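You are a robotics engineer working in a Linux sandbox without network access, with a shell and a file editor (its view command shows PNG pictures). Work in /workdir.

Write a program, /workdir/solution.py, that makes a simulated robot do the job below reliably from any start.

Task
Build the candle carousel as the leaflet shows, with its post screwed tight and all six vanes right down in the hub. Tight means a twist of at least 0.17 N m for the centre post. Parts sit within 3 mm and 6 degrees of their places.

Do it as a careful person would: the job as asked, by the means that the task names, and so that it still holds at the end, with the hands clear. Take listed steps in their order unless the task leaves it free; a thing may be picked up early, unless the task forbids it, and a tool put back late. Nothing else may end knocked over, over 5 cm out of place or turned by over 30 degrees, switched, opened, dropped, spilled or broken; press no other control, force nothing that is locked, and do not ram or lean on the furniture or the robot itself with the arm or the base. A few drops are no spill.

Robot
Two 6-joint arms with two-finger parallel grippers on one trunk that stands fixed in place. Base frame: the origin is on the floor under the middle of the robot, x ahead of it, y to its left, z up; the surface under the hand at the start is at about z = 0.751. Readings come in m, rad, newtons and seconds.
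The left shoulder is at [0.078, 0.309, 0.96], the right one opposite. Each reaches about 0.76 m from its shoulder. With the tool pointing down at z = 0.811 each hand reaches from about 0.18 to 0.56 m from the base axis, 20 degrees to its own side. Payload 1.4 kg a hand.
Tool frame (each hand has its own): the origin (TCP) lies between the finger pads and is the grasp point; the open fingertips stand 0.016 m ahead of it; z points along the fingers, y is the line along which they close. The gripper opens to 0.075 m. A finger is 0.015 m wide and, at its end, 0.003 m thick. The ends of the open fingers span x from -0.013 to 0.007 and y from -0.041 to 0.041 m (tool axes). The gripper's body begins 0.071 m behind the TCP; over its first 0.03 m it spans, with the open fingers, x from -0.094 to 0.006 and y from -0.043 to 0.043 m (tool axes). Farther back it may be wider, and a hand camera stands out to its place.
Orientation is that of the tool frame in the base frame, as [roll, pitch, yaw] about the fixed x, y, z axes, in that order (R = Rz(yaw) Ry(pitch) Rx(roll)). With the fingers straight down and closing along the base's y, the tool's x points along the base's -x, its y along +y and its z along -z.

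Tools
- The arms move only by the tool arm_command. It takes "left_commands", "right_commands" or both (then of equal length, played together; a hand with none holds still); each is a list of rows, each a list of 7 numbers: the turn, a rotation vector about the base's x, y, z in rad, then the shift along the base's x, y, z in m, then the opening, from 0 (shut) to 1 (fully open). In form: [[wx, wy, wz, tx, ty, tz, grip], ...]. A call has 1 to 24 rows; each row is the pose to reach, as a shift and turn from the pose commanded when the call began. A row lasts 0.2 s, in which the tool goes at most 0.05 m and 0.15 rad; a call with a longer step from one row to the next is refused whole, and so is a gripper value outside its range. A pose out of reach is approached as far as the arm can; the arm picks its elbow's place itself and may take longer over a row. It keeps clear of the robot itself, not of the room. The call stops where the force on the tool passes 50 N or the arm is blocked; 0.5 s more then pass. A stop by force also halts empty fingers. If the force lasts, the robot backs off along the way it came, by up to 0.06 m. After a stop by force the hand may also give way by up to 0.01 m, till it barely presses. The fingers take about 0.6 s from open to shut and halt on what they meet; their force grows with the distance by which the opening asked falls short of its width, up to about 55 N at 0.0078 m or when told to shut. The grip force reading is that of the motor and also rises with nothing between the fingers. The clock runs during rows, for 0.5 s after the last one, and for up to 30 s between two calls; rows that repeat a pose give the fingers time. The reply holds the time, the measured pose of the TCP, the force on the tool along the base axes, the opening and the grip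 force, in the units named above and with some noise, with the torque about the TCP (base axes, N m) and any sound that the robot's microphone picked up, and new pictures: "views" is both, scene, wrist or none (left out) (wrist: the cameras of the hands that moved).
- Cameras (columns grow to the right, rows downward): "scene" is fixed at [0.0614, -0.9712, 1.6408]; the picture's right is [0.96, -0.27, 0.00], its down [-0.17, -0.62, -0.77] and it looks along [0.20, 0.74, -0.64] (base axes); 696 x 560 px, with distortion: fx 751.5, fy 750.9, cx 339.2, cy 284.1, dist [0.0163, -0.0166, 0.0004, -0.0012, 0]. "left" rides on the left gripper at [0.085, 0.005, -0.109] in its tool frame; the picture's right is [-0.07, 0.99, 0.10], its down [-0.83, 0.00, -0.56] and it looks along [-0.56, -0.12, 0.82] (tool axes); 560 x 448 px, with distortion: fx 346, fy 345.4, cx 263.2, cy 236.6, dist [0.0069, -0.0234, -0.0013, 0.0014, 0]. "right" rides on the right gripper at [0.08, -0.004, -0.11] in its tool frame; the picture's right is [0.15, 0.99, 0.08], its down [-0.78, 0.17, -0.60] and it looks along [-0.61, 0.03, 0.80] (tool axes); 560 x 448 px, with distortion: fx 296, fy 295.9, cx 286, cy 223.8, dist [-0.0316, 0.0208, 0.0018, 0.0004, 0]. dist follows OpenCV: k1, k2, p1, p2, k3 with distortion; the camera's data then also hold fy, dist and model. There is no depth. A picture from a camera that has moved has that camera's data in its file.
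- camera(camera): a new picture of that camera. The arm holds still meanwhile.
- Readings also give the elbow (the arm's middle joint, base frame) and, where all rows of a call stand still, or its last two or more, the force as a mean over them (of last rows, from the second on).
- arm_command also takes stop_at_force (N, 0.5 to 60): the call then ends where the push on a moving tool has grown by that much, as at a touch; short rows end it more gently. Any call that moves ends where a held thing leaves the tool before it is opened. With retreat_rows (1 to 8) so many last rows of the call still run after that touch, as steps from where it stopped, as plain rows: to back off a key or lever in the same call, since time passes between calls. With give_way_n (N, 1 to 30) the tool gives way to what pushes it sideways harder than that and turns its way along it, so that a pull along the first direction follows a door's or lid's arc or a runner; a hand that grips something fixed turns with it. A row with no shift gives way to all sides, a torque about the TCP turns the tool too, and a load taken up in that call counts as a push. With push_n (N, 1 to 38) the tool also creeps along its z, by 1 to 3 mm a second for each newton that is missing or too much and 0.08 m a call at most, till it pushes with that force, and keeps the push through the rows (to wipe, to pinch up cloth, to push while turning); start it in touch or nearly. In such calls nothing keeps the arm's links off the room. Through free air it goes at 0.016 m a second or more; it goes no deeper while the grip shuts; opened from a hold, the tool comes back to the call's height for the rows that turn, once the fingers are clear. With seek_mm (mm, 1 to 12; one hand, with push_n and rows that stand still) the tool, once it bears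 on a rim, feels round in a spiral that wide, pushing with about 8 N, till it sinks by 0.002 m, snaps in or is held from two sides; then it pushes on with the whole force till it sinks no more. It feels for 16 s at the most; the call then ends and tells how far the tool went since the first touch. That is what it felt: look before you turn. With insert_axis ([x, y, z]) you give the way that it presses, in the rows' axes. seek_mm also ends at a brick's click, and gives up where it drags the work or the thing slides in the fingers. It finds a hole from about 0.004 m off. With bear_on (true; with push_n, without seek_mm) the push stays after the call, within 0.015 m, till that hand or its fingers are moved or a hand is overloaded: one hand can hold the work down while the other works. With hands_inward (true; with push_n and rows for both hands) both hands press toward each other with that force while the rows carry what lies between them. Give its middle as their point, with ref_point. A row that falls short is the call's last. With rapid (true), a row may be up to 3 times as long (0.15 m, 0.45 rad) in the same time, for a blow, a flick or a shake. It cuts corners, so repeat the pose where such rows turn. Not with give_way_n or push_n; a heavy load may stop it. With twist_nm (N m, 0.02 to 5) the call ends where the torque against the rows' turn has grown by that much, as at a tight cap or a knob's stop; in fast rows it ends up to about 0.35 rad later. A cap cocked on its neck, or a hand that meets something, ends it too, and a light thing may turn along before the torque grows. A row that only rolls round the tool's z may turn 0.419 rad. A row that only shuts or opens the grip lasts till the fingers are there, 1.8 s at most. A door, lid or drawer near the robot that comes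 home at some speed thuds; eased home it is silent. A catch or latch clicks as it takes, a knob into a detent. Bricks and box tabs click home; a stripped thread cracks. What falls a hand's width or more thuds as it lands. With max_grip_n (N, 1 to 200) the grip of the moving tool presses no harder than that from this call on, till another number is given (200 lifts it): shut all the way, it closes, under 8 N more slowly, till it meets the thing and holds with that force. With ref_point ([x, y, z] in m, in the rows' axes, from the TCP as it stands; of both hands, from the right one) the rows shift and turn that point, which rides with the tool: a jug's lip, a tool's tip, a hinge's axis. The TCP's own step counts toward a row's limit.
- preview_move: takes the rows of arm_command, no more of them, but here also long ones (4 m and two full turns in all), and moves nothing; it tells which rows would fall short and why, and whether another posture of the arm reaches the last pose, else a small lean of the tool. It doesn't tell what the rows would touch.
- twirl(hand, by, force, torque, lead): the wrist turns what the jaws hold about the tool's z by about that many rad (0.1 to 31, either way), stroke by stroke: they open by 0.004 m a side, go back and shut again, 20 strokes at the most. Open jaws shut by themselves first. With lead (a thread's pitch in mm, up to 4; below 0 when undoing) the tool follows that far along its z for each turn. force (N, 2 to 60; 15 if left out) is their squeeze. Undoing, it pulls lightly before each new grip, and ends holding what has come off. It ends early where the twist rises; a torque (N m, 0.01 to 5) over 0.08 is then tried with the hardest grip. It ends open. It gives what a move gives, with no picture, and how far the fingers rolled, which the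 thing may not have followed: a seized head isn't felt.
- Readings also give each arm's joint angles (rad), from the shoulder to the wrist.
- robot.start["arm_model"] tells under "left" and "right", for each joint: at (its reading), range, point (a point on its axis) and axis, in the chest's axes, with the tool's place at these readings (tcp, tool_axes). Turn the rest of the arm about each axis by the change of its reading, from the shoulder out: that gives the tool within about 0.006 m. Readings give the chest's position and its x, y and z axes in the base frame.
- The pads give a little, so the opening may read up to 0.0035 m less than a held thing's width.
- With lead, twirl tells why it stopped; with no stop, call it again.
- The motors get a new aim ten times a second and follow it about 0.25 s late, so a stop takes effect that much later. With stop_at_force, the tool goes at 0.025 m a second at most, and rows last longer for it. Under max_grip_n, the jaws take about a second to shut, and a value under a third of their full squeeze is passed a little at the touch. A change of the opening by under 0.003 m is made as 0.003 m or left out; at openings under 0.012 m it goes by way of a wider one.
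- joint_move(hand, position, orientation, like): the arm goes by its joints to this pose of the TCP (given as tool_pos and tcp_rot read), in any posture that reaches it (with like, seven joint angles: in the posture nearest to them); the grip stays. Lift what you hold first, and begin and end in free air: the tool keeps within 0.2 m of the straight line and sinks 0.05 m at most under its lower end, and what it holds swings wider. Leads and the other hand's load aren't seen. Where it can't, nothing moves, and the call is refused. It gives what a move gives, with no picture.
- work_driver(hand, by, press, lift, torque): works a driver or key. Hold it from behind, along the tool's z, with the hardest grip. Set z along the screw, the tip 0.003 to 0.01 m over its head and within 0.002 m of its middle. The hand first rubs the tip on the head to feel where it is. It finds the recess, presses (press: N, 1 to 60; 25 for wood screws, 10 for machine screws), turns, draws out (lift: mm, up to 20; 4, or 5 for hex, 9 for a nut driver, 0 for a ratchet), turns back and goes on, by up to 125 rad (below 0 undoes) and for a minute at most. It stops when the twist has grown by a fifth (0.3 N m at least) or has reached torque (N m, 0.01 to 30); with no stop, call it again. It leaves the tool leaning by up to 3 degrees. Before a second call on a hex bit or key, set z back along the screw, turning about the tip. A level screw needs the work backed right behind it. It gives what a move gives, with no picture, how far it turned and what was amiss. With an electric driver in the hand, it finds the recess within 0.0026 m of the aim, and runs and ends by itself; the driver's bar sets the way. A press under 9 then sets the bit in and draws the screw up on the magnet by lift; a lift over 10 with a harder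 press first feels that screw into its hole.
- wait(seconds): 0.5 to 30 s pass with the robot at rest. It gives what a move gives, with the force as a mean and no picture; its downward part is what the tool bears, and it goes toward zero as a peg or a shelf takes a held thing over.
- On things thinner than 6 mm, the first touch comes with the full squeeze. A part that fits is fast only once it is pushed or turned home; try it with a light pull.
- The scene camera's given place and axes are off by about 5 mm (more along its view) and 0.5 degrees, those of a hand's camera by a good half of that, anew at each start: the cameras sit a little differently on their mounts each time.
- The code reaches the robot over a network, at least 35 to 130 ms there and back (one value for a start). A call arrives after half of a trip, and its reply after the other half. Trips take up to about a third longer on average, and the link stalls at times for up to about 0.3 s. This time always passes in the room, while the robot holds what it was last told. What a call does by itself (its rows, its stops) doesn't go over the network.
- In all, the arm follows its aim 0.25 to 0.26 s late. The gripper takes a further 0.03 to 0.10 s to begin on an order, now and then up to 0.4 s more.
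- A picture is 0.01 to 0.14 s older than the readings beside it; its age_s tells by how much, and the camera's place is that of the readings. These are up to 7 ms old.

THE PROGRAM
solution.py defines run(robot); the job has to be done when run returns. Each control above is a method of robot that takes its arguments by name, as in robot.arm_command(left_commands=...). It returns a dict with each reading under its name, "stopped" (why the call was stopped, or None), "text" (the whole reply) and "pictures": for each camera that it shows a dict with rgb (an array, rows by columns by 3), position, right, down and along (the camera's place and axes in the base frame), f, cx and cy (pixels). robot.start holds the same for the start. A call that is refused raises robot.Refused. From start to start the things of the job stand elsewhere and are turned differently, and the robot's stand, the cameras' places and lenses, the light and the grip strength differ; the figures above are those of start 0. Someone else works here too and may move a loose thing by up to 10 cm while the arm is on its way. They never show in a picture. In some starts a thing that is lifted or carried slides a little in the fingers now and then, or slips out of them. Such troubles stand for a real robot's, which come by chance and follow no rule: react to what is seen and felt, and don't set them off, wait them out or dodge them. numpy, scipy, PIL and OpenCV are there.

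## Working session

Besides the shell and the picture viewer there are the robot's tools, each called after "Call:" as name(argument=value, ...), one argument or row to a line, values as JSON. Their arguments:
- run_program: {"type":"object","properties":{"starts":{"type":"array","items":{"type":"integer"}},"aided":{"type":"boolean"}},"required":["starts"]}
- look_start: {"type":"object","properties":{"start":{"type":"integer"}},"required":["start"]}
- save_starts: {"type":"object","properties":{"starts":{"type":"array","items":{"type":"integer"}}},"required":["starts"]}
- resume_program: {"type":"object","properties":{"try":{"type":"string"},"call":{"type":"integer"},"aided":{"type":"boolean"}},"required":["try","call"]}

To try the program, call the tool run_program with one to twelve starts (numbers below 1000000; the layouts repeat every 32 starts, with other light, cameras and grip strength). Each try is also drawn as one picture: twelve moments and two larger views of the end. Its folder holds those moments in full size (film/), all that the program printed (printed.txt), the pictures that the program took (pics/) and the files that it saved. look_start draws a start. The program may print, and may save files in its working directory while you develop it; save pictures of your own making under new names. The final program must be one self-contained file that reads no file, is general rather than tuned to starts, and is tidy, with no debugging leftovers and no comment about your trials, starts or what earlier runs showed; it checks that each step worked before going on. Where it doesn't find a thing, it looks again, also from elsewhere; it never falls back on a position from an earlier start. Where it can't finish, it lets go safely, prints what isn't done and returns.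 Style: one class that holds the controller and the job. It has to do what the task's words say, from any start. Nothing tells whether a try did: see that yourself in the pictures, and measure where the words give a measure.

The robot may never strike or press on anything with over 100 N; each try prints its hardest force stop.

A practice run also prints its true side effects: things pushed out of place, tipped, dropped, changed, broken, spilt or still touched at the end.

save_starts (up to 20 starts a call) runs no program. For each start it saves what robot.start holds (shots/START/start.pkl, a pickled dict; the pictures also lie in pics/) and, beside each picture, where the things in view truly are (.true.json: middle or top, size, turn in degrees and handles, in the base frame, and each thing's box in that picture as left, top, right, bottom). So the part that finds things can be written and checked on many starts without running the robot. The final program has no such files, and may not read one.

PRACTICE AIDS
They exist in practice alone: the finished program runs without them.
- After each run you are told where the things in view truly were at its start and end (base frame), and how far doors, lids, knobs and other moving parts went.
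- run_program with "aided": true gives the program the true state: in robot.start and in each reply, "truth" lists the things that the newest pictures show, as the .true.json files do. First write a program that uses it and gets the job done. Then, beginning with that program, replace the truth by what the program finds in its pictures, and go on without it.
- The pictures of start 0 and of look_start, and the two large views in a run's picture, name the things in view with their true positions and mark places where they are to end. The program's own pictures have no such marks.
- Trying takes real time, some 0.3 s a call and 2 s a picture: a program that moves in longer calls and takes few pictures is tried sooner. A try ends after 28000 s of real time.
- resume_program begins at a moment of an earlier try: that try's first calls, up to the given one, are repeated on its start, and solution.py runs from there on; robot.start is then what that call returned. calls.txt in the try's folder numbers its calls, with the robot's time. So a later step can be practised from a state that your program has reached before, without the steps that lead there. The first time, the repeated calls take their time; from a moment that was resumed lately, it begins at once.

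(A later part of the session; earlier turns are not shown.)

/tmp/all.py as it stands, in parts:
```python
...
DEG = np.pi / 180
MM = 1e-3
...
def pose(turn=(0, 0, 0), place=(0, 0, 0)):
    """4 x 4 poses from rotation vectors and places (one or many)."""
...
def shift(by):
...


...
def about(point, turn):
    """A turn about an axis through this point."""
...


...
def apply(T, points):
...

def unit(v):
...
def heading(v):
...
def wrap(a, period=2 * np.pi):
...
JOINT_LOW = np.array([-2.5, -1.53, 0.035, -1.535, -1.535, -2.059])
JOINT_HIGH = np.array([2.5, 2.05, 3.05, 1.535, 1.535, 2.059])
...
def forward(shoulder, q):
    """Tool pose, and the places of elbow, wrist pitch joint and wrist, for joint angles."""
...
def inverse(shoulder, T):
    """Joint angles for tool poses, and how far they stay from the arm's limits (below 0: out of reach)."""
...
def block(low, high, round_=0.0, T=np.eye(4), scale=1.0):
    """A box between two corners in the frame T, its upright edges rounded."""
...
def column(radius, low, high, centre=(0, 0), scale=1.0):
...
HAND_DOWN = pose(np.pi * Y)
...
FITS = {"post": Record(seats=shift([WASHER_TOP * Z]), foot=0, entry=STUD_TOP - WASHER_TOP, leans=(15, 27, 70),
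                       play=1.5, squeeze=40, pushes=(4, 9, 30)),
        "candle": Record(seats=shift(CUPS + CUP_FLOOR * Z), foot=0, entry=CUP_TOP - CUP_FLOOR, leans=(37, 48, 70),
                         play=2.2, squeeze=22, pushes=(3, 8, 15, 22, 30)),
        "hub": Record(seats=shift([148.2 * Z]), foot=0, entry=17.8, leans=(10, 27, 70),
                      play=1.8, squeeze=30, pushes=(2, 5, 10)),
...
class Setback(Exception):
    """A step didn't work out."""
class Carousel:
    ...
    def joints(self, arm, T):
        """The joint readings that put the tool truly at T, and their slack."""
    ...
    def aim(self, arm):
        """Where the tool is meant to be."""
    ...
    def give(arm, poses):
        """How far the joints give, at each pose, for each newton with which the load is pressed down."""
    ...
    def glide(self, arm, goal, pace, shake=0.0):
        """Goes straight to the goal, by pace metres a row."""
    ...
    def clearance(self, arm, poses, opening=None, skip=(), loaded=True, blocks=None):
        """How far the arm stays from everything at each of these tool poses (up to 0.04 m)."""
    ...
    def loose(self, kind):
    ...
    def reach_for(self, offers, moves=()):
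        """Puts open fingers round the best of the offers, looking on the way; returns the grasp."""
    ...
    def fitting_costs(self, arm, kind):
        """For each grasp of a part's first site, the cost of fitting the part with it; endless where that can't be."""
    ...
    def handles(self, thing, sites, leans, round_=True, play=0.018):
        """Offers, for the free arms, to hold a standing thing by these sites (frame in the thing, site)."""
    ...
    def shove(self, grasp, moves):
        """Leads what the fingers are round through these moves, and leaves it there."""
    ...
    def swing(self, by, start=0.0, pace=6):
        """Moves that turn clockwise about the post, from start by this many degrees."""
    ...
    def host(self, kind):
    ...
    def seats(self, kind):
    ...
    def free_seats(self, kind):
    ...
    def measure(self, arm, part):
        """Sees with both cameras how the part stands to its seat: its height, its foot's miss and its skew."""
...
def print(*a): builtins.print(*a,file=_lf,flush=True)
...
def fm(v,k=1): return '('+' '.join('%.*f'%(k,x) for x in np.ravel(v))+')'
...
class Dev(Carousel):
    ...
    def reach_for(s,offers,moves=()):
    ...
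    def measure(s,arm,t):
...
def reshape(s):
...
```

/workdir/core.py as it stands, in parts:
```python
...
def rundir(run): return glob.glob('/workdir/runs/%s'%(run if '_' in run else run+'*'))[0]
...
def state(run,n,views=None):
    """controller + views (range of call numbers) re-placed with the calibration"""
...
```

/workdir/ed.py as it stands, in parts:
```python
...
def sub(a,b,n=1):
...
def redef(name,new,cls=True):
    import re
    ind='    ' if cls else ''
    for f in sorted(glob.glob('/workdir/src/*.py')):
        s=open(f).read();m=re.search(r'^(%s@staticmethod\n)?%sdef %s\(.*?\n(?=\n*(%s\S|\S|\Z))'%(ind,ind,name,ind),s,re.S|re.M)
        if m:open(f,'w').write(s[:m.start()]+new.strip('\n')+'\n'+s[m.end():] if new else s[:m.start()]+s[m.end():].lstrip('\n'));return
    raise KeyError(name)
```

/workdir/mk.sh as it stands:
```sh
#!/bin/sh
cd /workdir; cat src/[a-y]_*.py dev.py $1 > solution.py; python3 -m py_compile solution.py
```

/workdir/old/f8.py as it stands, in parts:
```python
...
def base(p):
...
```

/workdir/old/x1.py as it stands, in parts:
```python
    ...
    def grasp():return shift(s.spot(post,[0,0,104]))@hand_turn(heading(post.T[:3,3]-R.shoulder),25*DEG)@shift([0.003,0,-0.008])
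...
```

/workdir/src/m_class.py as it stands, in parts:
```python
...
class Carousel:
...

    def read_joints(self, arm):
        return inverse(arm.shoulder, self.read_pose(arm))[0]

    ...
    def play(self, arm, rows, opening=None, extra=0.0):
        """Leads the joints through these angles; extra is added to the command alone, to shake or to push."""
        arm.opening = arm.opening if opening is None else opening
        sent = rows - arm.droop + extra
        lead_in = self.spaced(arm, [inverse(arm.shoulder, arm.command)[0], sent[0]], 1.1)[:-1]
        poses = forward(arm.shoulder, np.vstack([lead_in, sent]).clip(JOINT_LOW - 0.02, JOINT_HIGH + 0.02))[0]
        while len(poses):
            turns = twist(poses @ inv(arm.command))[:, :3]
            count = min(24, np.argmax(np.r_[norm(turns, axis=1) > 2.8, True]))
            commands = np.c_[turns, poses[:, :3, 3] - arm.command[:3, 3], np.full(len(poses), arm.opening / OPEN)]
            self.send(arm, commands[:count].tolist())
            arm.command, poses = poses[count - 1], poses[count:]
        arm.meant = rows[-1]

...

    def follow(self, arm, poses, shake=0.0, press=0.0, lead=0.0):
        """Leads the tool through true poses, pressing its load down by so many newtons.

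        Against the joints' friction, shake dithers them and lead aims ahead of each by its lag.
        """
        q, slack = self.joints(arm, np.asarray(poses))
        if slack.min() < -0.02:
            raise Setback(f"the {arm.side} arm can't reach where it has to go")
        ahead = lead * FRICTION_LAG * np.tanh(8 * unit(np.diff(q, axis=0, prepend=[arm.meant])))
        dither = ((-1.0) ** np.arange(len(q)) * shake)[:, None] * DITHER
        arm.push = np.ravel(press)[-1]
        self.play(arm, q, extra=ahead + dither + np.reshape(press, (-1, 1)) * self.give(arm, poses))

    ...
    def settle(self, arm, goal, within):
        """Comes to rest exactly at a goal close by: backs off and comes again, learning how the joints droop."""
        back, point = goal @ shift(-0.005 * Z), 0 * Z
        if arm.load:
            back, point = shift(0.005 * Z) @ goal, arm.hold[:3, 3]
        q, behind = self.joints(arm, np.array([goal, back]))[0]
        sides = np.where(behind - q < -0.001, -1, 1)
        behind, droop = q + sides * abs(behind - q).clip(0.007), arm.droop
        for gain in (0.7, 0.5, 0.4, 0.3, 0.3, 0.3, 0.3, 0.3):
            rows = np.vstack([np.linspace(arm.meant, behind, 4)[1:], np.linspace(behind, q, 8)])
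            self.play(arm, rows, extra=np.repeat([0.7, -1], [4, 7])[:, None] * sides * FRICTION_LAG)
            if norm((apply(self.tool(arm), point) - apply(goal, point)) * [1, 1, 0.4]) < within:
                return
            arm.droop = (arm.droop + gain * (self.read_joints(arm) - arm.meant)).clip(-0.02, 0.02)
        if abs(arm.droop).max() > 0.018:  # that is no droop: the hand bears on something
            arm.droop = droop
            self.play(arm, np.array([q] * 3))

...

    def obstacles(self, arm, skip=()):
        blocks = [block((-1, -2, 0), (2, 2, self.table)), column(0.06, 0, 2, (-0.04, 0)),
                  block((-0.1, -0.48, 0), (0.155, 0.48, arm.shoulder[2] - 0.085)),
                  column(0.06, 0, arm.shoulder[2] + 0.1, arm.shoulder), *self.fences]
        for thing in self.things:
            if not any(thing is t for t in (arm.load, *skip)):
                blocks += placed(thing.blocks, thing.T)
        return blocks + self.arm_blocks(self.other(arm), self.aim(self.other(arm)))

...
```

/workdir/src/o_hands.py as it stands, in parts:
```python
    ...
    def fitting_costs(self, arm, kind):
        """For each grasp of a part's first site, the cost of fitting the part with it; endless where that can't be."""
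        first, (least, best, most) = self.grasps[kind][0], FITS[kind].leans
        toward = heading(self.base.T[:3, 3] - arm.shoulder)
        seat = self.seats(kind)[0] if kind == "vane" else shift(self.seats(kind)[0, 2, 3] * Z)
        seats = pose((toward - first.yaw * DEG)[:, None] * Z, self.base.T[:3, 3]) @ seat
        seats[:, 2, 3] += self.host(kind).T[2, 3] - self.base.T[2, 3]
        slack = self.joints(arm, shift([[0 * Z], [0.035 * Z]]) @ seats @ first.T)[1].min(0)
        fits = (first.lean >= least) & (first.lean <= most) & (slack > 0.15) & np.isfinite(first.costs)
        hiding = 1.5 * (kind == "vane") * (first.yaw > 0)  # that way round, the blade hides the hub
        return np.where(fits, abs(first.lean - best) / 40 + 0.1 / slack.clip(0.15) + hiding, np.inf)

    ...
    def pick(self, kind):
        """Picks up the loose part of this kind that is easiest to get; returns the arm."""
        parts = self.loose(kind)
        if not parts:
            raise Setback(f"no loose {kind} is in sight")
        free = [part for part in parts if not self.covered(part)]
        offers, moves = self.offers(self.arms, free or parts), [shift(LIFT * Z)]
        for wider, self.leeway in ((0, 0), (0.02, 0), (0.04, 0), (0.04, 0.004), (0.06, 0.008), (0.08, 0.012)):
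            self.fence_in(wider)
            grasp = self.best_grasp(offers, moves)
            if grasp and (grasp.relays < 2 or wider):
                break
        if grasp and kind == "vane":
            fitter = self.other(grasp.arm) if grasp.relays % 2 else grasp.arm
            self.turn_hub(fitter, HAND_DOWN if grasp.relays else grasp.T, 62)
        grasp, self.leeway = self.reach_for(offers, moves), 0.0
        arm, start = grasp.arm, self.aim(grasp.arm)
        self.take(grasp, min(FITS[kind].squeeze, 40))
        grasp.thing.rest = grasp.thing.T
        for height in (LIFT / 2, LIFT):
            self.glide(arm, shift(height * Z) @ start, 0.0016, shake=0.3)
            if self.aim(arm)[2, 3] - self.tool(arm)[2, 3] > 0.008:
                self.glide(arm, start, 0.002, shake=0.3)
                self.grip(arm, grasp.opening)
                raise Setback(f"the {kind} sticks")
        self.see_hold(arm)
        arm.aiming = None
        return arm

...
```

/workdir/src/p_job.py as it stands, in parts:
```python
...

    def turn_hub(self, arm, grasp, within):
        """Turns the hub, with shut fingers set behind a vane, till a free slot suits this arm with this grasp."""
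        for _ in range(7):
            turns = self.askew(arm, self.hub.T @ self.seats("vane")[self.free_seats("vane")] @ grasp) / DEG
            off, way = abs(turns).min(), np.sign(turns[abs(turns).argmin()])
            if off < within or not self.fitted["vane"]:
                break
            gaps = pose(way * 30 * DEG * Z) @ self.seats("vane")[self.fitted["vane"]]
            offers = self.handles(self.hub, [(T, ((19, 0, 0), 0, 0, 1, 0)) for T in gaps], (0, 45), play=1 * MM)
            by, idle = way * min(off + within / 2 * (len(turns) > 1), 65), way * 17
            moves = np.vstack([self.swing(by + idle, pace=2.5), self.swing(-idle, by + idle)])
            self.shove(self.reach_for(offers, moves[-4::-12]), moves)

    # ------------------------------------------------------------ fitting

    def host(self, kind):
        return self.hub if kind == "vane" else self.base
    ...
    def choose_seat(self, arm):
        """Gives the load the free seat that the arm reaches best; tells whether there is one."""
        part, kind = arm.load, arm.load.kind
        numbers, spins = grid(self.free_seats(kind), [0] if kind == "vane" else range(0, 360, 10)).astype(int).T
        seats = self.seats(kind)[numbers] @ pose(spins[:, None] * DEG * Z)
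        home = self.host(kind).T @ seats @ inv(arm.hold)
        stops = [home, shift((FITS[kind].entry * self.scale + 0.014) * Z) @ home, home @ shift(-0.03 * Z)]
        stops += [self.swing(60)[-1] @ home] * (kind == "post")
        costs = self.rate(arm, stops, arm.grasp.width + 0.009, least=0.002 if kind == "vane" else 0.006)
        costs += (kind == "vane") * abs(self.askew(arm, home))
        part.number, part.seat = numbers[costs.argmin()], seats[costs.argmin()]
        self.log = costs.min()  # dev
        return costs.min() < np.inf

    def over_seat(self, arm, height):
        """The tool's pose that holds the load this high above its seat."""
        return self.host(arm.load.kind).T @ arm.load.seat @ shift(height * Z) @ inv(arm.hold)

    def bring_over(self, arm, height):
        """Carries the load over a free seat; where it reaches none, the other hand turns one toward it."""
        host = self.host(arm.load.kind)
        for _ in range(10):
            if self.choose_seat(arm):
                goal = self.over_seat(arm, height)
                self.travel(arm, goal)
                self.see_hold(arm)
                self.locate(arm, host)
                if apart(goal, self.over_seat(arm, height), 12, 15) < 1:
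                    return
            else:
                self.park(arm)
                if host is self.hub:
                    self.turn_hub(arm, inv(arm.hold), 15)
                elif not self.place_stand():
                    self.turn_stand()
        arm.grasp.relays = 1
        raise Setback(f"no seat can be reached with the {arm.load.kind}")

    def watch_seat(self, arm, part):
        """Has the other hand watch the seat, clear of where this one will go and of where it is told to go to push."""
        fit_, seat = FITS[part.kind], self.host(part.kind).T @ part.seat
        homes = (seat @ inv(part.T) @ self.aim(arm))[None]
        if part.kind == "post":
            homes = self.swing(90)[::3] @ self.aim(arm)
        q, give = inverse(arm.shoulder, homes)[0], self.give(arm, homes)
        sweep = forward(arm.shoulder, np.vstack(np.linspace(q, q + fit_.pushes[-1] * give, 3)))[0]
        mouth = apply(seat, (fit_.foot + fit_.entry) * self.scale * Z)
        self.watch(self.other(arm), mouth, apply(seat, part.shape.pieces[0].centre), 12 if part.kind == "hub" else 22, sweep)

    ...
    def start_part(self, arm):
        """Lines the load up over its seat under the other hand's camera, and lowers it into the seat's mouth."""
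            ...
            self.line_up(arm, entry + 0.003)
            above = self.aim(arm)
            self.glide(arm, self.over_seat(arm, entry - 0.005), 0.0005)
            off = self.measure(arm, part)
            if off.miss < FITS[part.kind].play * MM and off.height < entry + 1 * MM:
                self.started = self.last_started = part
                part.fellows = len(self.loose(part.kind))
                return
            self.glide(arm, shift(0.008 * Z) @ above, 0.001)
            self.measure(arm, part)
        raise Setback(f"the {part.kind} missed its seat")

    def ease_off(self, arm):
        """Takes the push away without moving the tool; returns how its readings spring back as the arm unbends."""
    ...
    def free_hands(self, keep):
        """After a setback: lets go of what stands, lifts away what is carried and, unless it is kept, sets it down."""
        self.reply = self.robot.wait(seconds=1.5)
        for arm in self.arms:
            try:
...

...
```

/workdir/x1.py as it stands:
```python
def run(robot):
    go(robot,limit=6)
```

```bash
cd /workdir && cp -r src src_037 && cat > e1.py <<'EOF'
from ed import *
sub('''clip(JOINT_LOW - 0.02, JOINT_HIGH + 0.02))[0]''','''clip(JOINT_LOW - 0.005, JOINT_HIGH + 0.005))[0]''')
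sub('''    def read_joints(self, arm):''','''    def within_reach(self, arm, poses):
        """The joint readings for poses that the tool has to reach."""
        q, slack = self.joints(arm, np.asarray(poses))
        if slack.min() < -0.02:
            raise Setback(f"the {arm.side} arm can't reach where it has to go")
        return q

    def read_joints(self, arm):''')
sub('''        q, slack = self.joints(arm, np.asarray(poses))
        if slack.min() < -0.02:
            raise Setback(f"the {arm.side} arm can't reach where it has to go")
        ahead =''','''        q = self.within_reach(arm, poses)
        ahead =''')
sub('''        q, behind = self.joints(arm, np.array([goal, back]))[0]
''','''        q, behind = self.within_reach(arm, goal), self.joints(arm, back)[0]
''')
sub('''    def follow(self, arm, poses, shake=0.0''','''    def pushed(self, arm, poses, force):
        """Where the tool is told to go when it presses its load down with this force at these poses."""
        return forward(arm.shoulder, inverse(arm.shoulder, poses)[0] + force * self.give(arm, poses))[0]

    def follow(self, arm, poses, shake=0.0''')
sub('''        q, give = inverse(arm.shoulder, homes)[0], self.give(arm, homes)
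        sweep = forward(arm.shoulder, np.vstack(np.linspace(q, q + fit_.pushes[-1] * give, 3)))[0]
''','''        sweep = np.vstack([self.pushed(arm, homes, share * fit_.pushes[-1]) for share in (0, 0.5, 1)])
''')
sub('''    def obstacles(self, arm, skip=()):
        blocks = [block((-1, -2, 0), (2, 2, self.table)), column(0.06, 0, 2, (-0.04, 0)),
                  block((-0.1, -0.48, 0), (0.155, 0.48, arm.shoulder[2] - 0.085)),
                  column(0.06, 0, arm.shoulder[2] + 0.1, arm.shoulder), *self.fences]
''','''    @staticmethod
    def trunk(arm):
        """The robot's own mast, chest and shoulder as obstacles."""
        return [column(0.06, 0, 2, (-0.04, 0)), block((-0.1, -0.48, 0), (0.155, 0.48, arm.shoulder[2] - 0.085)),
                column(0.06, 0, arm.shoulder[2] + 0.1, arm.shoulder)]

    def obstacles(self, arm, skip=()):
        blocks = [block((-1, -2, 0), (2, 2, self.table)), *self.trunk(arm), *self.fences]
''')
redef('askew','''
    def awkward(self, arm, poses):
        """The cost of fitting a vane from these tool poses: off the heading that is watched best, or short of reach."""
        askew = wrap(heading(-poses[..., :3, 0]) - 0.6 * heading(self.base.T[:3, 3] - arm.shoulder))
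        slack = self.joints(arm, np.array([poses, shift(0.02 * Z) @ poses]))[1].min(0)
        return abs(askew) + 0.3 / slack.clip(0.02)
''')
redef('turn_hub','''
    def turn_hub(self, arm, grasp, within):
        """Turns the hub, with shut fingers set behind a vane, till a free slot suits this arm with this grasp."""
        turns = np.arange(-180, 180, 5)
        for _ in range(7):
            homes = self.hub.T @ self.seats("vane")[self.free_seats("vane")] @ grasp
            costs = self.awkward(arm, about(self.base.T[:3, 3], -turns[:, None, None] * DEG * Z) @ homes).min(1)
            by = turns[np.argmin(costs + abs(turns) / 500)].clip(-65, 65)
            if costs[turns == 0] < costs.min() + within or abs(by) < 10 or not self.fitted["vane"]:
                break
            gaps = pose(np.sign(by) * 30 * DEG * Z) @ self.seats("vane")[self.fitted["vane"]]
            offers = self.handles(self.hub, [(T, ((19, 0, 0), 0, 0, 1, 0)) for T in gaps], (0, 45), play=1 * MM)
            idle = np.sign(by) * 17
            moves = np.vstack([self.swing(by + idle, pace=2.5), self.swing(-idle, by + idle)])
            self.shove(self.reach_for(offers, moves[-4::-12]), moves)
''')
sub('''self.turn_hub(arm, inv(arm.hold), 15)''','''self.turn_hub(arm, inv(arm.hold), 0.3)''')
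sub('''            self.turn_hub(fitter, HAND_DOWN if grasp.relays else grasp.T, 62)
''','''            final = self.grasps[kind][0].T[self.fitting_costs(fitter, kind).argmin()]
            self.turn_hub(fitter, final if grasp.relays else grasp.T, 1.2)
''')
sub('''abs(first.lean - best) / 40 + 0.1 / slack.clip(0.15)''','''abs(first.lean - best) / 40 + 0.2 / slack.clip(0.15)''')
sub('''        costs += (kind == "vane") * abs(self.askew(arm, home))
''','''        cramped = self.clearance(arm, self.pushed(arm, home, 22), loaded=False, blocks=self.trunk(arm))
        costs += (kind == "vane") * self.awkward(arm, home) - 60 * cramped.clip(None, 0)
''')
redef('over_seat','''
    def over_seat(self, arm, height):
        """The tool's pose that holds the load this high above its seat, leaning a little where the reach demands it."""
        part = arm.load
        T = self.host(part.kind).T @ part.seat @ shift(height * Z)
        foot = apply(T, FITS[part.kind].foot * self.scale * Z)
        poses = about(foot, np.arange(7)[:, None] * DEG * unit(np.cross(foot - arm.shoulder, Z))) @ T @ inv(arm.hold)
        return poses[np.argmax(self.joints(arm, poses)[1].clip(None, 0.04))]
''')
sub('''            above = self.aim(arm)
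            self.glide(arm, self.over_seat(arm, entry - 0.005), 0.0005)
            off = self.measure(arm, part)
            if off.miss < FITS[part.kind].play * MM and off.height < entry + 1 * MM:
                self.started = self.last_started = part
                part.fellows = len(self.loose(part.kind))
                return
            self.glide(arm, shift(0.008 * Z) @ above, 0.001)
            self.measure(arm, part)
''','''            self.glide(arm, self.over_seat(arm, entry - 0.005), 0.0005)
            low, off = self.aim(arm), self.measure(arm, part)
            if off.miss > FITS[part.kind].play * MM or off.height > entry + 2.5 * MM:
                self.glide(arm, shift(0.012 * Z) @ low, 0.001)
                if self.measure(arm, part).height > off.height + 2 * MM:
                    continue
                self.glide(arm, low, 0.001)  # the seat came up with it, so it has entered after all
            self.started = self.last_started = part
            part.fellows = len(self.loose(part.kind))
            return
''')
sub('''        self.reply = self.robot.wait(seconds=1.5)
''','''        self.reply, self.leeway = self.robot.wait(seconds=1.5), 0.0
''')
EOF
python3 e1.py && ./mk.sh x1.py && grep -h "meas vane" runs/037_start25/out.txt | tail -30 | cut -c1-140; cat core.py
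```

```text
#681 t1255   meas vane h32.7 (-3.2 1.5) (-0.4 -2.6 3.6) m0.83 0.92 lag(0.1 -0.1 -3.8) F(1 -1 -0) w3.0 B(427 13) 17 0 P-93
#684 t1259   meas vane h20.6 (-1.1 -0.3) (0.2 0.8 -0.3) m0.94 0.89 lag(-0.8 -0.1 -2.7) F(1 -0 0) w3.0 B(427 13) 17 0 P-93
#690 t1270   meas vane h19.8 (0.5 -0.1) (0.1 -0.3 -0.1) m0.94 0.89 lag(0.2 -0.3 -0.5) F(1 -1 -0) w3.0 B(427 13) 17 0 P-93
#695 t1278   meas vane h19.3 (0.1 0.1) (-0.0 -0.2 -0.1) m0.97 0.90 lag(0.2 0.0 -0.7) F(1 -0 0) w3.0 B(427 13) 17 0 P-93
#698 t1283   meas vane h17.3 (0.5 -0.1) (-0.5 -3.6 0.0) m0.95 0.85 lag(0.5 -0.3 4.2) F(1 -1 2) w3.0 B(427 13) 17 0 P-93
#701 t1285   meas vane h17.3 (0.5 -0.1) (-0.6 -3.6 0.1) m0.95 0.85 lag(0.8 0.6 4.1) F(0 -0 1) w3.0 B(427 13) 17 0 P-93
#704 t1290   meas vane h12.6 (0.6 -0.2) (-0.2 -1.9 -0.4) m0.87 0.87 lag(0.8 0.2 11.0) F(1 0 12) w3.0 B(427 13) 17 0 P-93
#707 t1295   meas vane h3.6 (0.7 -0.1) (0.2 -0.5 -0.5) m0.88 0.83 lag(0.2 -0.1 3.2) F(-0 1 14) w3.0 B(427 13) 17 0 P-92
#710 t1299   meas vane h0.1 (0.8 -0.2) (0.1 -0.4 -0.3) m0.89 0.82 lag(-0.2 0.4 -1.0) F(-1 1 20) w3.0 B(427 13) 17 0 P-92
#716 t1308   meas vane h-0.4 (0.3 -0.0) (0.2 0.7 -0.2) m0.84 0.90 lag(0.5 0.2 -0.0) F(1 -1 0) w14.1 B(427 13) 17 0 P-92
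#735 t1344   meas vane h35.4 (1.5 -3.2) (1.2 -2.8 -1.6) m0.60 0.86 lag(1.3 0.2 5.5) F(-2 0 -1) w3.0 B(427 13) 17 0 P-92
#746 t1369   meas vane h21.2 (12.1 11.8) (2.7 -2.8 -2.2) m0.86 0.84 lag(12.3 -7.2 -0.7) F(-2 1 -1) w3.0 B(427 13) 17 0 P-92
#757 t1392   meas vane h22.5 (11.0 22.5) (4.1 -1.5 9.0) m0.90 0.89 lag(15.1 -9.8 2.1) F(-0 1 -1) w3.0 B(426 15) 16 0 P-101
#768 t1416   meas vane h23.1 (16.3 23.8) (5.6 -2.9 -4.6) m0.89 0.85 lag(20.6 -15.3 1.4) F(0 -0 1) w3.0 B(426 15) 16 0 P-96
#779 t1440   meas vane h21.0 (8.9 20.3) (3.2 -1.9 2.5) m0.83 0.89 lag(13.6 -9.4 -0.4) F(-0 -1 1) w3.0 B(425 16) 16 0 P-98
#790 t1464   meas vane h24.3 (7.2 12.0) (2.8 -1.2 1.9) m0.57 0.87 lag(11.5 -7.4 1.5) F(0 0 -1) w3.0 B(425 16) 16 0 P-98
#793 t1469   meas vane h19.0 (3.0 8.3) (1.2 -1.9 -1.5) m0.83 0.88 lag(3.3 -3.2 6.8) F(1 -1 3) w3.0 B(425 16) 16 0 P-98
#820 t1515   meas vane h36.2 (-0.4 3.2) (0.9 1.9 0.3) m0.84 0.91 lag(1.1 1.6 4.1) F(0 -1 0) w3.0 B(425 16) 16 0 P9
#823 t1518   meas vane h22.1 (-0.2 -0.3) (0.1 0.2 0.2) m0.96 0.88 lag(-0.4 -0.3 -0.8) F(-1 1 -1) w3.0 B(425 16) 16 0 P9
#829 t1529   meas vane h19.8 (0.3 0.3) (0.1 0.2 0.0) m0.92 0.86 lag(0.2 0.0 -0.3) F(1 -0 0) w3.0 B(425 16) 16 0 P9
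#832 t1533   meas vane h17.1 (1.4 -0.4) (0.8 -3.9 -3.5) m0.95 0.83 lag(2.4 -0.0 3.4) F(1 -0 1) w3.0 B(425 16) 16 0 P12
#835 t1537   meas vane h16.6 (1.9 -0.8) (1.5 -4.5 -5.2) m0.84 0.85 lag(1.8 0.2 1.3) F(-2 1 -1) w3.0 B(425 16) 16 0 P9
#838 t1540   meas vane h16.5 (1.5 -0.8) (3.8 -5.0 -5.9) m0.83 0.80 lag(1.1 0.2 0.0) F(2 -2 0) w3.0 B(425 16) 16 0 P14
#849 t1564   meas vane h16.1 (27.3 12.5) (1.5 -6.7 0.7) m0.87 0.08 lag(28.3 -18.4 -1.3) F(0 0 0) w3.0 B(425 16) 17 0 P57
import glob,os
_src=''.join(open(_f).read() for _f in sorted(glob.glob('/workdir/src/[a-y]_*.py')))+open('/workdir/dev.py').read().replace("_lf=open('out.txt','w')","_lf=sys.stdout")
open('/tmp/all.py','w').write(_src);exec(compile(_src,'/tmp/all.py','exec'))
from mont import mont
def rundir(run): return glob.glob('/workdir/runs/%s'%(run if '_' in run else run+'*'))[0]
def loadf(f):
    v=Record(**_U(open(f,'rb')).load());v.n=int(f.split('/')[-1][:-4])
    if v.valid.ndim==1:v.valid=np.unpackbits(v.valid).reshape(v.rgb.shape[:2])
    v.valid=v.valid.astype(np.float32);v.maps=colour_maps(v.rgb,v.white)
    v.hands=[Record(shape=gripper_shape(v.opening),T=v.tool),Record(shape=gripper_shape(v.other[0]),T=v.other[1])];return v
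def load(run,n): return loadf(rundir(run)+'/views/%04d.pkl'%n)
def state(run,n,views=None):
    """controller + views (range of call numbers) re-placed with the calibration"""
    D=rundir(run);s=Carousel.__new__(Carousel);vars(s).update(_U(open(D+'/state_%s.pkl'%n,'rb')).load());s.set_scale(s.scale);V=[];TR={};s.reply=getattr(s,"last_reply",None);[vars(s).setdefault(*x) for x in dict(leeway=0.,shelf=.6,last_started=None,bias=np.eye(4)).items()]
    for f in sorted(glob.glob(D+'/views/*.pkl')):
        if views and views[0]<=int(f.split('/')[-1][:-4])<=views[1]:
            v=loadf(f);v.arm=getattr(s,v.side);v.white=v.arm.white;v.maps=colour_maps(v.rgb,v.white);s.place_view(v);V.append(v)
            for t in v.truth or []:
                if 'centre' in t:TR[(t['name'],tuple(t['centre']))]=t
    return s,V,list(TR.values())
def bgr(v): return v.rgb[...,::-1].astype(np.uint8).copy()
def named(TR,n): return [t for t in TR if t['name'].endswith(n)]
def grey(m,size=None):
    im=cv2.cvtColor((m*255).clip(0,255).astype(np.uint8),cv2.COLOR_GRAY2BGR);return cv2.resize(im,(size,int(size*.8)),interpolation=cv2.INTER_AREA) if size else im
def raw(f): return Record(**_U(open(f,'rb')).load())
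```

```bash
cd /workdir && export OMP_NUM_THREADS=1 && cat > t9.py <<'EOF'
from core import *
import re
for run in ['037_start25','037_start16','037_start20']:
  for l in open(rundir(run)+'/out.txt'):
    m=re.match(r'#(\d+) t\d+ CHECKPOINT install vane',l)
    if not m:continue
    s=state(run,m[1])[0];reshape(s)
    o=[]
    for arm in s.arms:
        c=s.fitting_costs(arm,'vane')
        if not np.isfinite(c).any():o.append('-');continue
        g=s.grasps['vane'][0].T[c.argmin()]
        turns=np.arange(-180,180,5)
        homes=s.hub.T@s.seats('vane')[s.free_seats('vane')]@g
        costs=s.awkward(arm,about(s.base.T[:3,3],-turns[:,None,None]*DEG*Z)@homes).min(1)
        by=turns[np.argmin(costs+abs(turns)/500)]
        o.append('%s lean%d now %.1f best %.1f by %d'%(arm.side,s.grasps['vane'][0].lean[c.argmin()],costs[turns==0][0],costs.min(),by))
        if len(homes)==1:o.append(fm(np.roll(costs,-costs.argmin()+18)[:37:3]))
    print(run,m[1],o)
EOF
python3 t9.py
```

```text
037_start25 664 ['left lean30 now 0.9 best 0.7 by -10', 'right lean37 now 0.7 best 0.7 by 0']
037_start25 718 ['left lean30 now 2.4 best 0.7 by 50', 'right lean37 now 0.7 best 0.6 by 0']
037_start16 670 ['left lean22 now 1.0 best 0.7 by -20', 'right lean37 now 1.0 best 0.7 by -10']
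037_start16 714 ['left lean22 now 1.8 best 0.6 by 40', 'right lean37 now 1.0 best 0.7 by 50']
037_start16 961 ['left lean22 now 2.6 best 0.6 by -70', 'right lean37 now 1.9 best 0.7 by 50']
037_start16 1011 ['left lean22 now 2.1 best 0.6 by -75', 'right lean37 now 2.0 best 0.7 by -125']
037_start16 1053 ['left lean22 now 2.1 best 0.7 by -75', 'right lean37 now 1.8 best 0.7 by 55']
037_start16 1111 ['left lean22 now 17.9 best 0.7 by 165', '(16.6 13.1 2.8 1.8 1.3 1.0 0.7 0.9 1.1 1.4 1.7 2.1 2.8)', 'right lean37 now 17.0 best 0.7 by 115', '(16.6 2.5 1.9 1.5 1.2 0.9 0.7 1.0 1.4 2.2 16.0 16.3 16.6)']
037_start20 733 ['left lean22 now 0.8 best 0.6 by 15', 'right lean37 now 1.0 best 0.7 by 20']
037_start20 786 ['left lean22 now 1.5 best 0.5 by -45', 'right lean37 now 1.0 best 0.7 by 15']
037_start20 843 ['left lean22 now 9.5 best 0.5 by 75', 'right lean37 now 1.0 best 0.6 by 20']
037_start20 909 ['left lean22 now 5.8 best 0.5 by 70', 'right lean37 now 0.9 best 0.6 by 15']
037_start20 962 ['left lean22 now 3.3 best 0.5 by 70', 'right lean37 now 0.9 best 0.6 by 15']
037_start20 1027 ['left lean22 now 2.3 best 0.5 by 65', '(12.9 3.2 2.1 1.5 1.1 0.8 0.5 0.8 1.1 1.4 1.8 2.3 3.2)', 'right lean37 now 0.9 best 0.7 by 10', '(3.1 2.3 1.8 1.5 1.2 0.9 0.7 1.0 1.5 2.6 16.0 16.3 16.5)']
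```

Call:
run_program(
  starts=[24,25,26,27,28,29,30],
  aided=true,
)

```text
start 24: the program ran to its end; ended at 2097 s after 1135 calls; force stops 0; side effects: none; picture: runs/038_start24/film.png
truly, at the start (base frame, m): carousel base middle [0.473, 0.061, 0.764], turned -79.0 degrees; thin red candle middle [0.35, -0.117, 0.802], turned -76.0 degrees; thin red candle middle [0.343, -0.166, 0.802], turned 7.0 degrees; thin red candle middle [0.337, -0.216, 0.802], turned -75.0 degrees; thin red candle middle [0.33, -0.265, 0.802], turned -80.0 degrees; vane hub middle [0.494, -0.07, 0.768], turned 56.0 degrees; wooden vane middle [0.386, 0.424, 0.779], turned -90.0 degrees; wooden vane middle [0.47, 0.424, 0.779], turned -90.0 degrees; wooden vane middle [0.555, 0.424, 0.779], turned -90.0 degrees; wooden vane middle [0.385, 0.297, 0.779], turned -90.0 degrees; wooden vane middle [0.432, 0.242, 0.76], turned -93.0 degrees; wooden vane middle [0.555, 0.296, 0.779], turned -90.0 degrees; centre post middle [0.479, -0.23, 0.837], turned 108.0 degrees; carousel post board middle [0.424, -0.202, 0.761], turned -98.0 degrees; vane board middle [0.47, 0.358, 0.763], turned -90.0 degrees; black bag middle [0.22, 0.936, 0.946], its own corners [[0.068, 0.756, 0.945], [0.329, 0.727, 0.948], [0.374, 1.124, 0.945], [0.112, 1.153, 0.945]], 100% lying open
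truly, at the end (base frame, m): carousel base middle [0.349, 0.026, 0.764], turned -155.0 degrees; thin red candle middle [0.398, 0.008, 0.805], turned -53.0 degrees; thin red candle middle [0.331, -0.022, 0.806], turned -2.0 degrees; thin red candle middle [0.3, 0.044, 0.805], turned 29.0 degrees; thin red candle middle [0.367, 0.075, 0.805], turned -49.0 degrees; vane hub middle [0.349, 0.026, 0.92], turned 160.0 degrees; wooden vane middle [0.339, 0.083, 0.935], turned 101.0 degrees; wooden vane middle [0.295, 0.046, 0.935], turned 160.0 degrees; wooden vane middle [0.305, -0.011, 0.933], turned -140.0 degrees; wooden vane middle [0.394, 0.063, 0.933], turned 40.0 degrees; wooden vane middle [0.359, -0.031, 0.931], turned -80.0 degrees; wooden vane middle [0.403, 0.006, 0.931], turned -20.0 degrees; centre post middle [0.349, 0.026, 0.848], turned -24.0 degrees; vane board middle [0.47, 0.358, 0.763], turned -90.0 degrees; carousel post board middle [0.423, -0.202, 0.761], turned -97.0 degrees; mould half middle [0.668, -0.418, 0.8], turned -18.0 degrees

start 25: the program ran to its end; ended at 2173 s after 1159 calls; force stops 0; side effects: none; picture: runs/038_start25/film.png
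truly, at the start (base frame, m): carousel base middle [0.566, 0.051, 0.762], turned 109.0 degrees; thin red candle middle [0.425, -0.193, 0.8], turned 121.0 degrees; thin red candle middle [0.432, -0.242, 0.8], turned -150.0 degrees; thin red candle middle [0.44, -0.292, 0.8], turned -62.0 degrees; thin red candle middle [0.447, -0.341, 0.8], turned -81.0 degrees; vane hub middle [0.52, -0.184, 0.769], turned -118.0 degrees; wooden vane middle [0.424, 0.389, 0.777], turned -89.0 degrees; wooden vane middle [0.509, 0.366, 0.766], turned 83.0 degrees; wooden vane middle [0.593, 0.391, 0.777], turned -89.0 degrees; wooden vane middle [0.426, 0.261, 0.777], turned -89.0 degrees; wooden vane middle [0.511, 0.237, 0.763], turned 68.0 degrees; wooden vane middle [0.595, 0.264, 0.777], turned -89.0 degrees; centre post middle [0.575, -0.281, 0.834], turned -37.0 degrees; mould half middle [0.442, 0.594, 0.792], turned 82.0 degrees; vane board middle [0.509, 0.324, 0.761], turned -89.0 degrees; carousel post board middle [0.52, -0.255, 0.759], turned -82.0 degrees
truly, at the end (base frame, m): carousel base middle [0.436, 0.007, 0.762], turned 22.0 degrees; thin red candle middle [0.416, -0.04, 0.803], turned -137.0 degrees; thin red candle middle [0.388, 0.027, 0.803], turned -136.0 degrees; thin red candle middle [0.484, -0.013, 0.803], turned 92.0 degrees; vane hub middle [0.436, 0.007, 0.917], turned -32.0 degrees; wooden vane middle [0.387, 0.037, 0.933], turned 148.0 degrees; wooden vane middle [0.485, -0.024, 0.928], turned -32.0 degrees; wooden vane middle [0.439, 0.065, 0.933], turned 88.0 degrees; wooden vane middle [0.435, -0.051, 0.929], turned -92.0 degrees; wooden vane middle [0.488, 0.034, 0.93], turned 28.0 degrees; wooden vane middle [0.385, -0.02, 0.931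], turned -152.0 degrees; centre post middle [0.436, 0.007, 0.846], turned 171.0 degrees; vane board middle [0.509, 0.324, 0.761], turned -89.0 degrees; carousel post board middle [0.52, -0.254, 0.759], turned -82.0 degrees; mould half middle [0.442, 0.594, 0.792], turned 82.0 degrees

start 26: the program ran to its end; ended at 2500 s after 1262 calls; force stops 0; side effects: none; picture: runs/038_start26/film.png
truly, at the start (base frame, m): carousel base middle [0.496, 0.14, 0.769], turned 157.0 degrees; thin red candle middle [0.383, -0.119, 0.808], turned -40.0 degrees; thin red candle middle [0.386, -0.169, 0.808], turned 130.0 degrees; thin red candle middle [0.389, -0.219, 0.808], turned -76.0 degrees; thin red candle middle [0.391, -0.269, 0.808], turned -177.0 degrees; vane hub middle [0.506, -0.076, 0.776], turned 6.0 degrees; wooden vane middle [0.379, 0.458, 0.764], turned 22.0 degrees; wooden vane middle [0.525, 0.451, 0.785], turned -99.0 degrees; wooden vane middle [0.609, 0.438, 0.785], turned -99.0 degrees; wooden vane middle [0.42, 0.338, 0.77], turned -32.0 degrees; wooden vane middle [0.504, 0.325, 0.785], turned -99.0 degrees; wooden vane middle [0.588, 0.311, 0.785], turned -99.0 degrees; centre post middle [0.536, -0.246, 0.842], turned -15.0 degrees; carousel post board middle [0.472, -0.189, 0.767], turned -87.0 degrees; vane board middle [0.514, 0.386, 0.769], turned -99.0 degrees; black bag middle [0.204, 0.937, 0.951], its own corners [[0.065, 0.747, 0.95], [0.328, 0.737, 0.953], [0.344, 1.136, 0.95], [0.081, 1.146, 0.95]], 100% lying open
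truly, at the end (base frame, m): carousel base middle [0.391, 0.038, 0.769], turned 145.0 degrees; thin red candle middle [0.399, -0.014, 0.811], turned 42.0 degrees; thin red candle middle [0.339, 0.029, 0.811], turned -150.0 degrees; thin red candle middle [0.382, 0.089, 0.811], turned -54.0 degrees; thin red candle middle [0.442, 0.046, 0.811], turned -27.0 degrees; vane hub middle [0.391, 0.038, 0.925], turned -43.0 degrees; wooden vane middle [0.378, -0.019, 0.937], turned -103.0 degrees; wooden vane middle [0.349, 0.077, 0.942], turned 136.0 degrees; wooden vane middle [0.335, 0.021, 0.94], turned -164.0 degrees; wooden vane middle [0.433, -0.003, 0.936], turned -44.0 degrees; wooden vane middle [0.447, 0.054, 0.937], turned 17.0 degrees; wooden vane middle [0.404, 0.094, 0.94], turned 77.0 degrees; centre post middle [0.391, 0.038, 0.853], turned 7.0 degrees; vane board middle [0.514, 0.386, 0.769], turned -99.0 degrees; carousel post board middle [0.472, -0.189, 0.767], turned -87.0 degrees

start 27: the program ran to its end; ended at 1858 s after 1019 calls; force stops 0; side effects: none; picture: runs/038_start27/film.png
truly, at the start (base frame, m): carousel base middle [0.471, 0.115, 0.772], turned 62.0 degrees; thin red candle middle [0.371, -0.156, 0.811], turned -99.0 degrees; thin red candle middle [0.383, -0.204, 0.811], turned 132.0 degrees; thin red candle middle [0.395, -0.252, 0.811], turned -13.0 degrees; thin red candle middle [0.407, -0.301, 0.811], turned 81.0 degrees; vane hub middle [0.518, -0.15, 0.779], turned 173.0 degrees; wooden vane middle [0.338, 0.451, 0.768], turned 135.0 degrees; wooden vane middle [0.479, 0.461, 0.788], turned -87.0 degrees; wooden vane middle [0.563, 0.465, 0.788], turned -87.0 degrees; wooden vane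 middle [0.401, 0.33, 0.788], turned -87.0 degrees; wooden vane middle [0.485, 0.334, 0.788], turned -87.0 degrees; wooden vane middle [0.569, 0.338, 0.788], turned -87.0 degrees; centre post middle [0.563, -0.217, 0.845], turned -148.0 degrees; carousel post board middle [0.471, -0.208, 0.77], turned -76.0 degrees; wick pin middle [0.58, -0.471, 0.812], turned 93.0 degrees; vane board middle [0.482, 0.395, 0.772], turned -87.0 degrees
truly, at the end (base frame, m): carousel base middle [0.401, 0.007, 0.772], turned 60.0 degrees; thin red candle middle [0.414, -0.043, 0.814], turned 26.0 degrees; thin red candle middle [0.351, -0.006, 0.814], turned -141.0 degrees; thin red candle middle [0.388, 0.057, 0.814], turned 2.0 degrees; thin red candle middle [0.451, 0.02, 0.814], turned -124.0 degrees; vane hub middle [0.401, 0.007, 0.927], turned -172.0 degrees; wooden vane middle [0.345, 0.0, 0.944], turned -172.0 degrees; wooden vane middle [0.379, -0.045, 0.943], turned -113.0 degrees; wooden vane middle [0.367, 0.053, 0.941], turned 128.0 degrees; wooden vane middle [0.437, -0.038, 0.94], turned -53.0 degrees; wooden vane middle [0.424, 0.061, 0.938], turned 67.0 degrees; wooden vane middle [0.459, 0.016, 0.938], turned 8.0 degrees; centre post middle [0.401, 0.007, 0.856], turned -25.0 degrees; vane board middle [0.482, 0.395, 0.772], turned -87.0 degrees; carousel post board middle [0.471, -0.208, 0.77], turned -76.0 degrees; wick pin middle [0.58, -0.471, 0.812], turned 93.0 degrees

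start 28: the program ran to its end; ended at 2233 s after 1199 calls; force stops 1, the hardest at 50 N; side effects: none; picture: runs/038_start28/film.png
truly, at the start (base frame, m): carousel base middle [0.551, -0.002, 0.763], turned 83.0 degrees; thin red candle middle [0.4, -0.204, 0.799], turned 21.0 degrees; thin red candle middle [0.386, -0.248, 0.799], turned 89.0 degrees; thin red candle middle [0.372, -0.292, 0.799], turned 160.0 degrees; thin red candle middle [0.359, -0.337, 0.799], turned 99.0 degrees; vane hub middle [0.487, -0.284, 0.77], turned -71.0 degrees; wooden vane middle [0.467, 0.402, 0.778], turned -114.0 degrees; wooden vane middle [0.539, 0.37, 0.778], turned -114.0 degrees; wooden vane middle [0.611, 0.338, 0.778], turned -114.0 degrees; wooden vane middle [0.419, 0.294, 0.778], turned -114.0 degrees; wooden vane middle [0.467, 0.192, 0.759], turned -116.0 degrees; wooden vane middle [0.563, 0.229, 0.778], turned -114.0 degrees; centre post middle [0.502, -0.366, 0.831], turned 59.0 degrees; carousel post board middle [0.455, -0.294, 0.761], turned -107.0 degrees; vane board middle [0.514, 0.314, 0.763], turned -114.0 degrees; black bag middle [0.237, 0.871, 0.946], its own corners [[0.088, 0.689, 0.946], [0.35, 0.665, 0.948], [0.387, 1.063, 0.946], [0.125, 1.087, 0.946]], 100% lying open
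truly, at the end (base frame, m): carousel base middle [0.384, 0.004, 0.763], turned 0.0 degrees; thin red candle middle [0.35, -0.03, 0.802], turned 120.0 degrees; thin red candle middle [0.418, -0.03, 0.802], turned -111.0 degrees; thin red candle middle [0.349, 0.038, 0.802], turned 178.0 degrees; thin red candle middle [0.418, 0.039, 0.802], turned 117.0 degrees; vane hub middle [0.384, 0.004, 0.908], turned -148.0 degrees; wooden vane middle [0.382, 0.058, 0.921], turned 93.0 degrees; wooden vane middle [0.336, 0.029, 0.92], turned 152.0 degrees; wooden vane middle [0.386, -0.05, 0.921], turned -88.0 degrees; wooden vane middle [0.429, 0.033, 0.921], turned 32.0 degrees; wooden vane middle [0.432, -0.021, 0.92], turned -28.0 degrees; wooden vane middle [0.339, -0.025, 0.921], turned -147.0 degrees; centre post middle [0.384, 0.004, 0.841], turned -70.0 degrees; carousel post board middle [0.454, -0.294, 0.761], turned -107.0 degrees; vane board middle [0.514, 0.314, 0.763], turned -114.0 degrees; mould half middle [0.678, -0.431, 0.799], turned 71.0 degrees

start 29: the program ran to its end; ended at 1945 s after 1040 calls; force stops 0; side effects: none; picture: runs/038_start29/film.png
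truly, at the start (base frame, m): carousel base middle [0.438, -0.054, 0.777], turned -36.0 degrees; thin red candle middle [0.336, -0.251, 0.816], turned 98.0 degrees; thin red candle middle [0.332, -0.303, 0.816], turned 45.0 degrees; thin red candle middle [0.328, -0.354, 0.816], turned -176.0 degrees; thin red candle middle [0.324, -0.406, 0.816], turned -133.0 degrees; vane hub middle [0.467, -0.261, 0.784], turned -115.0 degrees; wooden vane middle [0.373, 0.335, 0.792], turned -94.0 degrees; wooden vane middle [0.46, 0.329, 0.792], turned -94.0 degrees; wooden vane middle [0.548, 0.323, 0.792], turned -94.0 degrees; wooden vane middle [0.364, 0.203, 0.792], turned -94.0 degrees; wooden vane middle [0.451, 0.197, 0.792], turned -94.0 degrees; wooden vane middle [0.532, 0.175, 0.788], turned 69.0 degrees; centre post middle [0.485, -0.372, 0.852], turned 16.0 degrees; carousel post board middle [0.417, -0.335, 0.774], turned -94.0 degrees; vane board middle [0.456, 0.261, 0.776], turned -94.0 degrees; carousel leaflet middle [0.706, -0.075, 0.892], turned -96.0 degrees
truly, at the end (base frame, m): carousel base middle [0.372, 0.004, 0.777], turned -39.0 degrees; thin red candle middle [0.377, -0.05, 0.819], turned 112.0 degrees; thin red candle middle [0.367, 0.057, 0.819], turned 67.0 degrees; thin red candle middle [0.426, 0.009, 0.819], turned -13.0 degrees; thin red candle middle [0.318, -0.002, 0.819], turned 10.0 degrees; vane hub middle [0.372, 0.004, 0.938], turned -81.0 degrees; wooden vane middle [0.418, 0.042, 0.952], turned 39.0 degrees; wooden vane middle [0.315, 0.025, 0.949], turned 159.0 degrees; wooden vane middle [0.362, 0.063, 0.95], turned 99.0 degrees; wooden vane middle [0.325, -0.034, 0.95], turned -140.0 degrees; wooden vane middle [0.381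, -0.055, 0.953], turned -80.0 degrees; wooden vane middle [0.428, -0.017, 0.954], turned -20.0 degrees; centre post middle [0.372, 0.004, 0.863], turned -102.0 degrees; carousel post board middle [0.417, -0.335, 0.774], turned -94.0 degrees; vane board middle [0.456, 0.261, 0.776], turned -94.0 degrees; wick pin middle [0.671, -0.383, 0.821], turned 86.0 degrees

start 30: the program ran to its end; ended at 2454 s after 1259 calls; force stops 0; side effects: carousel board a is still touched; picture: runs/038_start30/film.png
truly, at the start (base frame, m): carousel base middle [0.515, 0.125, 0.776], turned 111.0 degrees; thin red candle middle [0.444, -0.079, 0.816], turned -26.0 degrees; thin red candle middle [0.442, -0.13, 0.816], turned -159.0 degrees; thin red candle middle [0.44, -0.181, 0.816], turned -170.0 degrees; thin red candle middle [0.438, -0.233, 0.816], turned -163.0 degrees; vane hub middle [0.552, -0.08, 0.783], turned -132.0 degrees; wooden vane middle [0.471, 0.497, 0.792], turned -99.0 degrees; wooden vane middle [0.557, 0.483, 0.792], turned -99.0 degrees; wooden vane middle [0.68, 0.482, 0.777], turned -113.0 degrees; wooden vane middle [0.45, 0.368, 0.792], turned -99.0 degrees; wooden vane middle [0.535, 0.353, 0.792], turned -99.0 degrees; wooden vane middle [0.621, 0.339, 0.792], turned -99.0 degrees; centre post middle [0.607, -0.193, 0.851], turned -161.0 degrees; mould half middle [0.538, -0.447, 0.808], turned -8.0 degrees; carousel post board middle [0.528, -0.159, 0.774], turned -92.0 degrees; vane board middle [0.546, 0.416, 0.776], turned -99.0 degrees
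truly, at the end (base frame, m): carousel base middle [0.457, 0.099, 0.776], turned 110.0 degrees; thin red candle middle [0.409, 0.122, 0.819], turned 37.0 degrees; thin red candle middle [0.48, 0.147, 0.819], turned 173.0 degrees; thin red candle middle [0.505, 0.077, 0.819], turned -37.0 degrees; vane hub middle [0.457, 0.099, 0.936], turned 99.0 degrees; wooden vane middle [0.447, 0.158, 0.949], turned 99.0 degrees; wooden vane middle [0.41, 0.062, 0.947], turned -141.0 degrees; wooden vane middle [0.686, 0.482, 0.777], turned -120.0 degrees; wooden vane middle [0.401, 0.12, 0.947], turned 160.0 degrees; wooden vane middle [0.502, 0.137, 0.952], turned 39.0 degrees; wooden vane middle [0.466, 0.04, 0.949], turned -81.0 degrees; centre post middle [0.457, 0.099, 0.862], turned -37.0 degrees; vane board middle [0.545, 0.416, 0.776], turned -99.0 degrees; mould half middle [0.538, -0.447, 0.808], turned -8.0 degrees; carousel post board middle [0.528, -0.159, 0.774], turned -92.0 degrees; carousel leaflet middle [0.808, 0.091, 0.891], turned -93.0 degrees
```

```bash
cd /workdir && ./sm 038
```

```text
038_start24 #1135 t2097 END real 2445 cpu 226 post 1 candle 4 hub 1 vane 6 relay 2
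   #721 vane: the vane doesn't sit right down. [install]
   #1065 vane: the vane doesn't sit right down. [install]
038_start25 #1159 t2173 END real 2403 cpu 222 post 1 candle 4 hub 1 vane 6 relay 6
   #738 vane: the vane doesn't sit right down. [install]
038_start26 #1262 t2500 END real 2800 cpu 239 post 1 candle 4 hub 1 vane 6 relay 5
   #912 vane: the vane doesn't sit right down. [install]
   #1003 vane: the vane isn't where it was seen. [reach_for locate locate]
   #1119 vane: the fingers don't get round the vane. [pick reach_for reach_for]
038_start27 #1019 t1858 END real 2105 cpu 150 post 1 candle 4 hub 1 vane 6 relay 1
038_start28 #1199 t2233 END real 2460 cpu 225 post 1 candle 4 hub 1 vane 6 relay 5
   #838 vane: the vane doesn't sit right down. [install]
   #1069 vane: stopped in row 1 (left hand): the force on the tool passed its limit at 50 N (the [take grip send]
038_start29 #1040 t1945 END real 2147 cpu 179 post 1 candle 4 hub 1 vane 6 relay 0
038_start30 #1259 t2454 END real 2692 cpu 246 post 1 candle 4 hub 1 vane 5 relay 2
   #864 vane: the hub isn't where it was seen. [bring_over locate locate]
   #1061 vane: no hand can take hold of the vane. [pick reach_for reach_for]
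   #1096 vane: no hand can take hold of the vane. [pick reach_for reach_for]
   #1131 vane: no hand can take hold of the vane. [pick reach_for reach_for]
   #1202 vane: the fingers don't get round the vane. [pick reach_for reach_for]
   #1259 vane: the fingers don't get round the vane. [pick reach_for reach_for]
```

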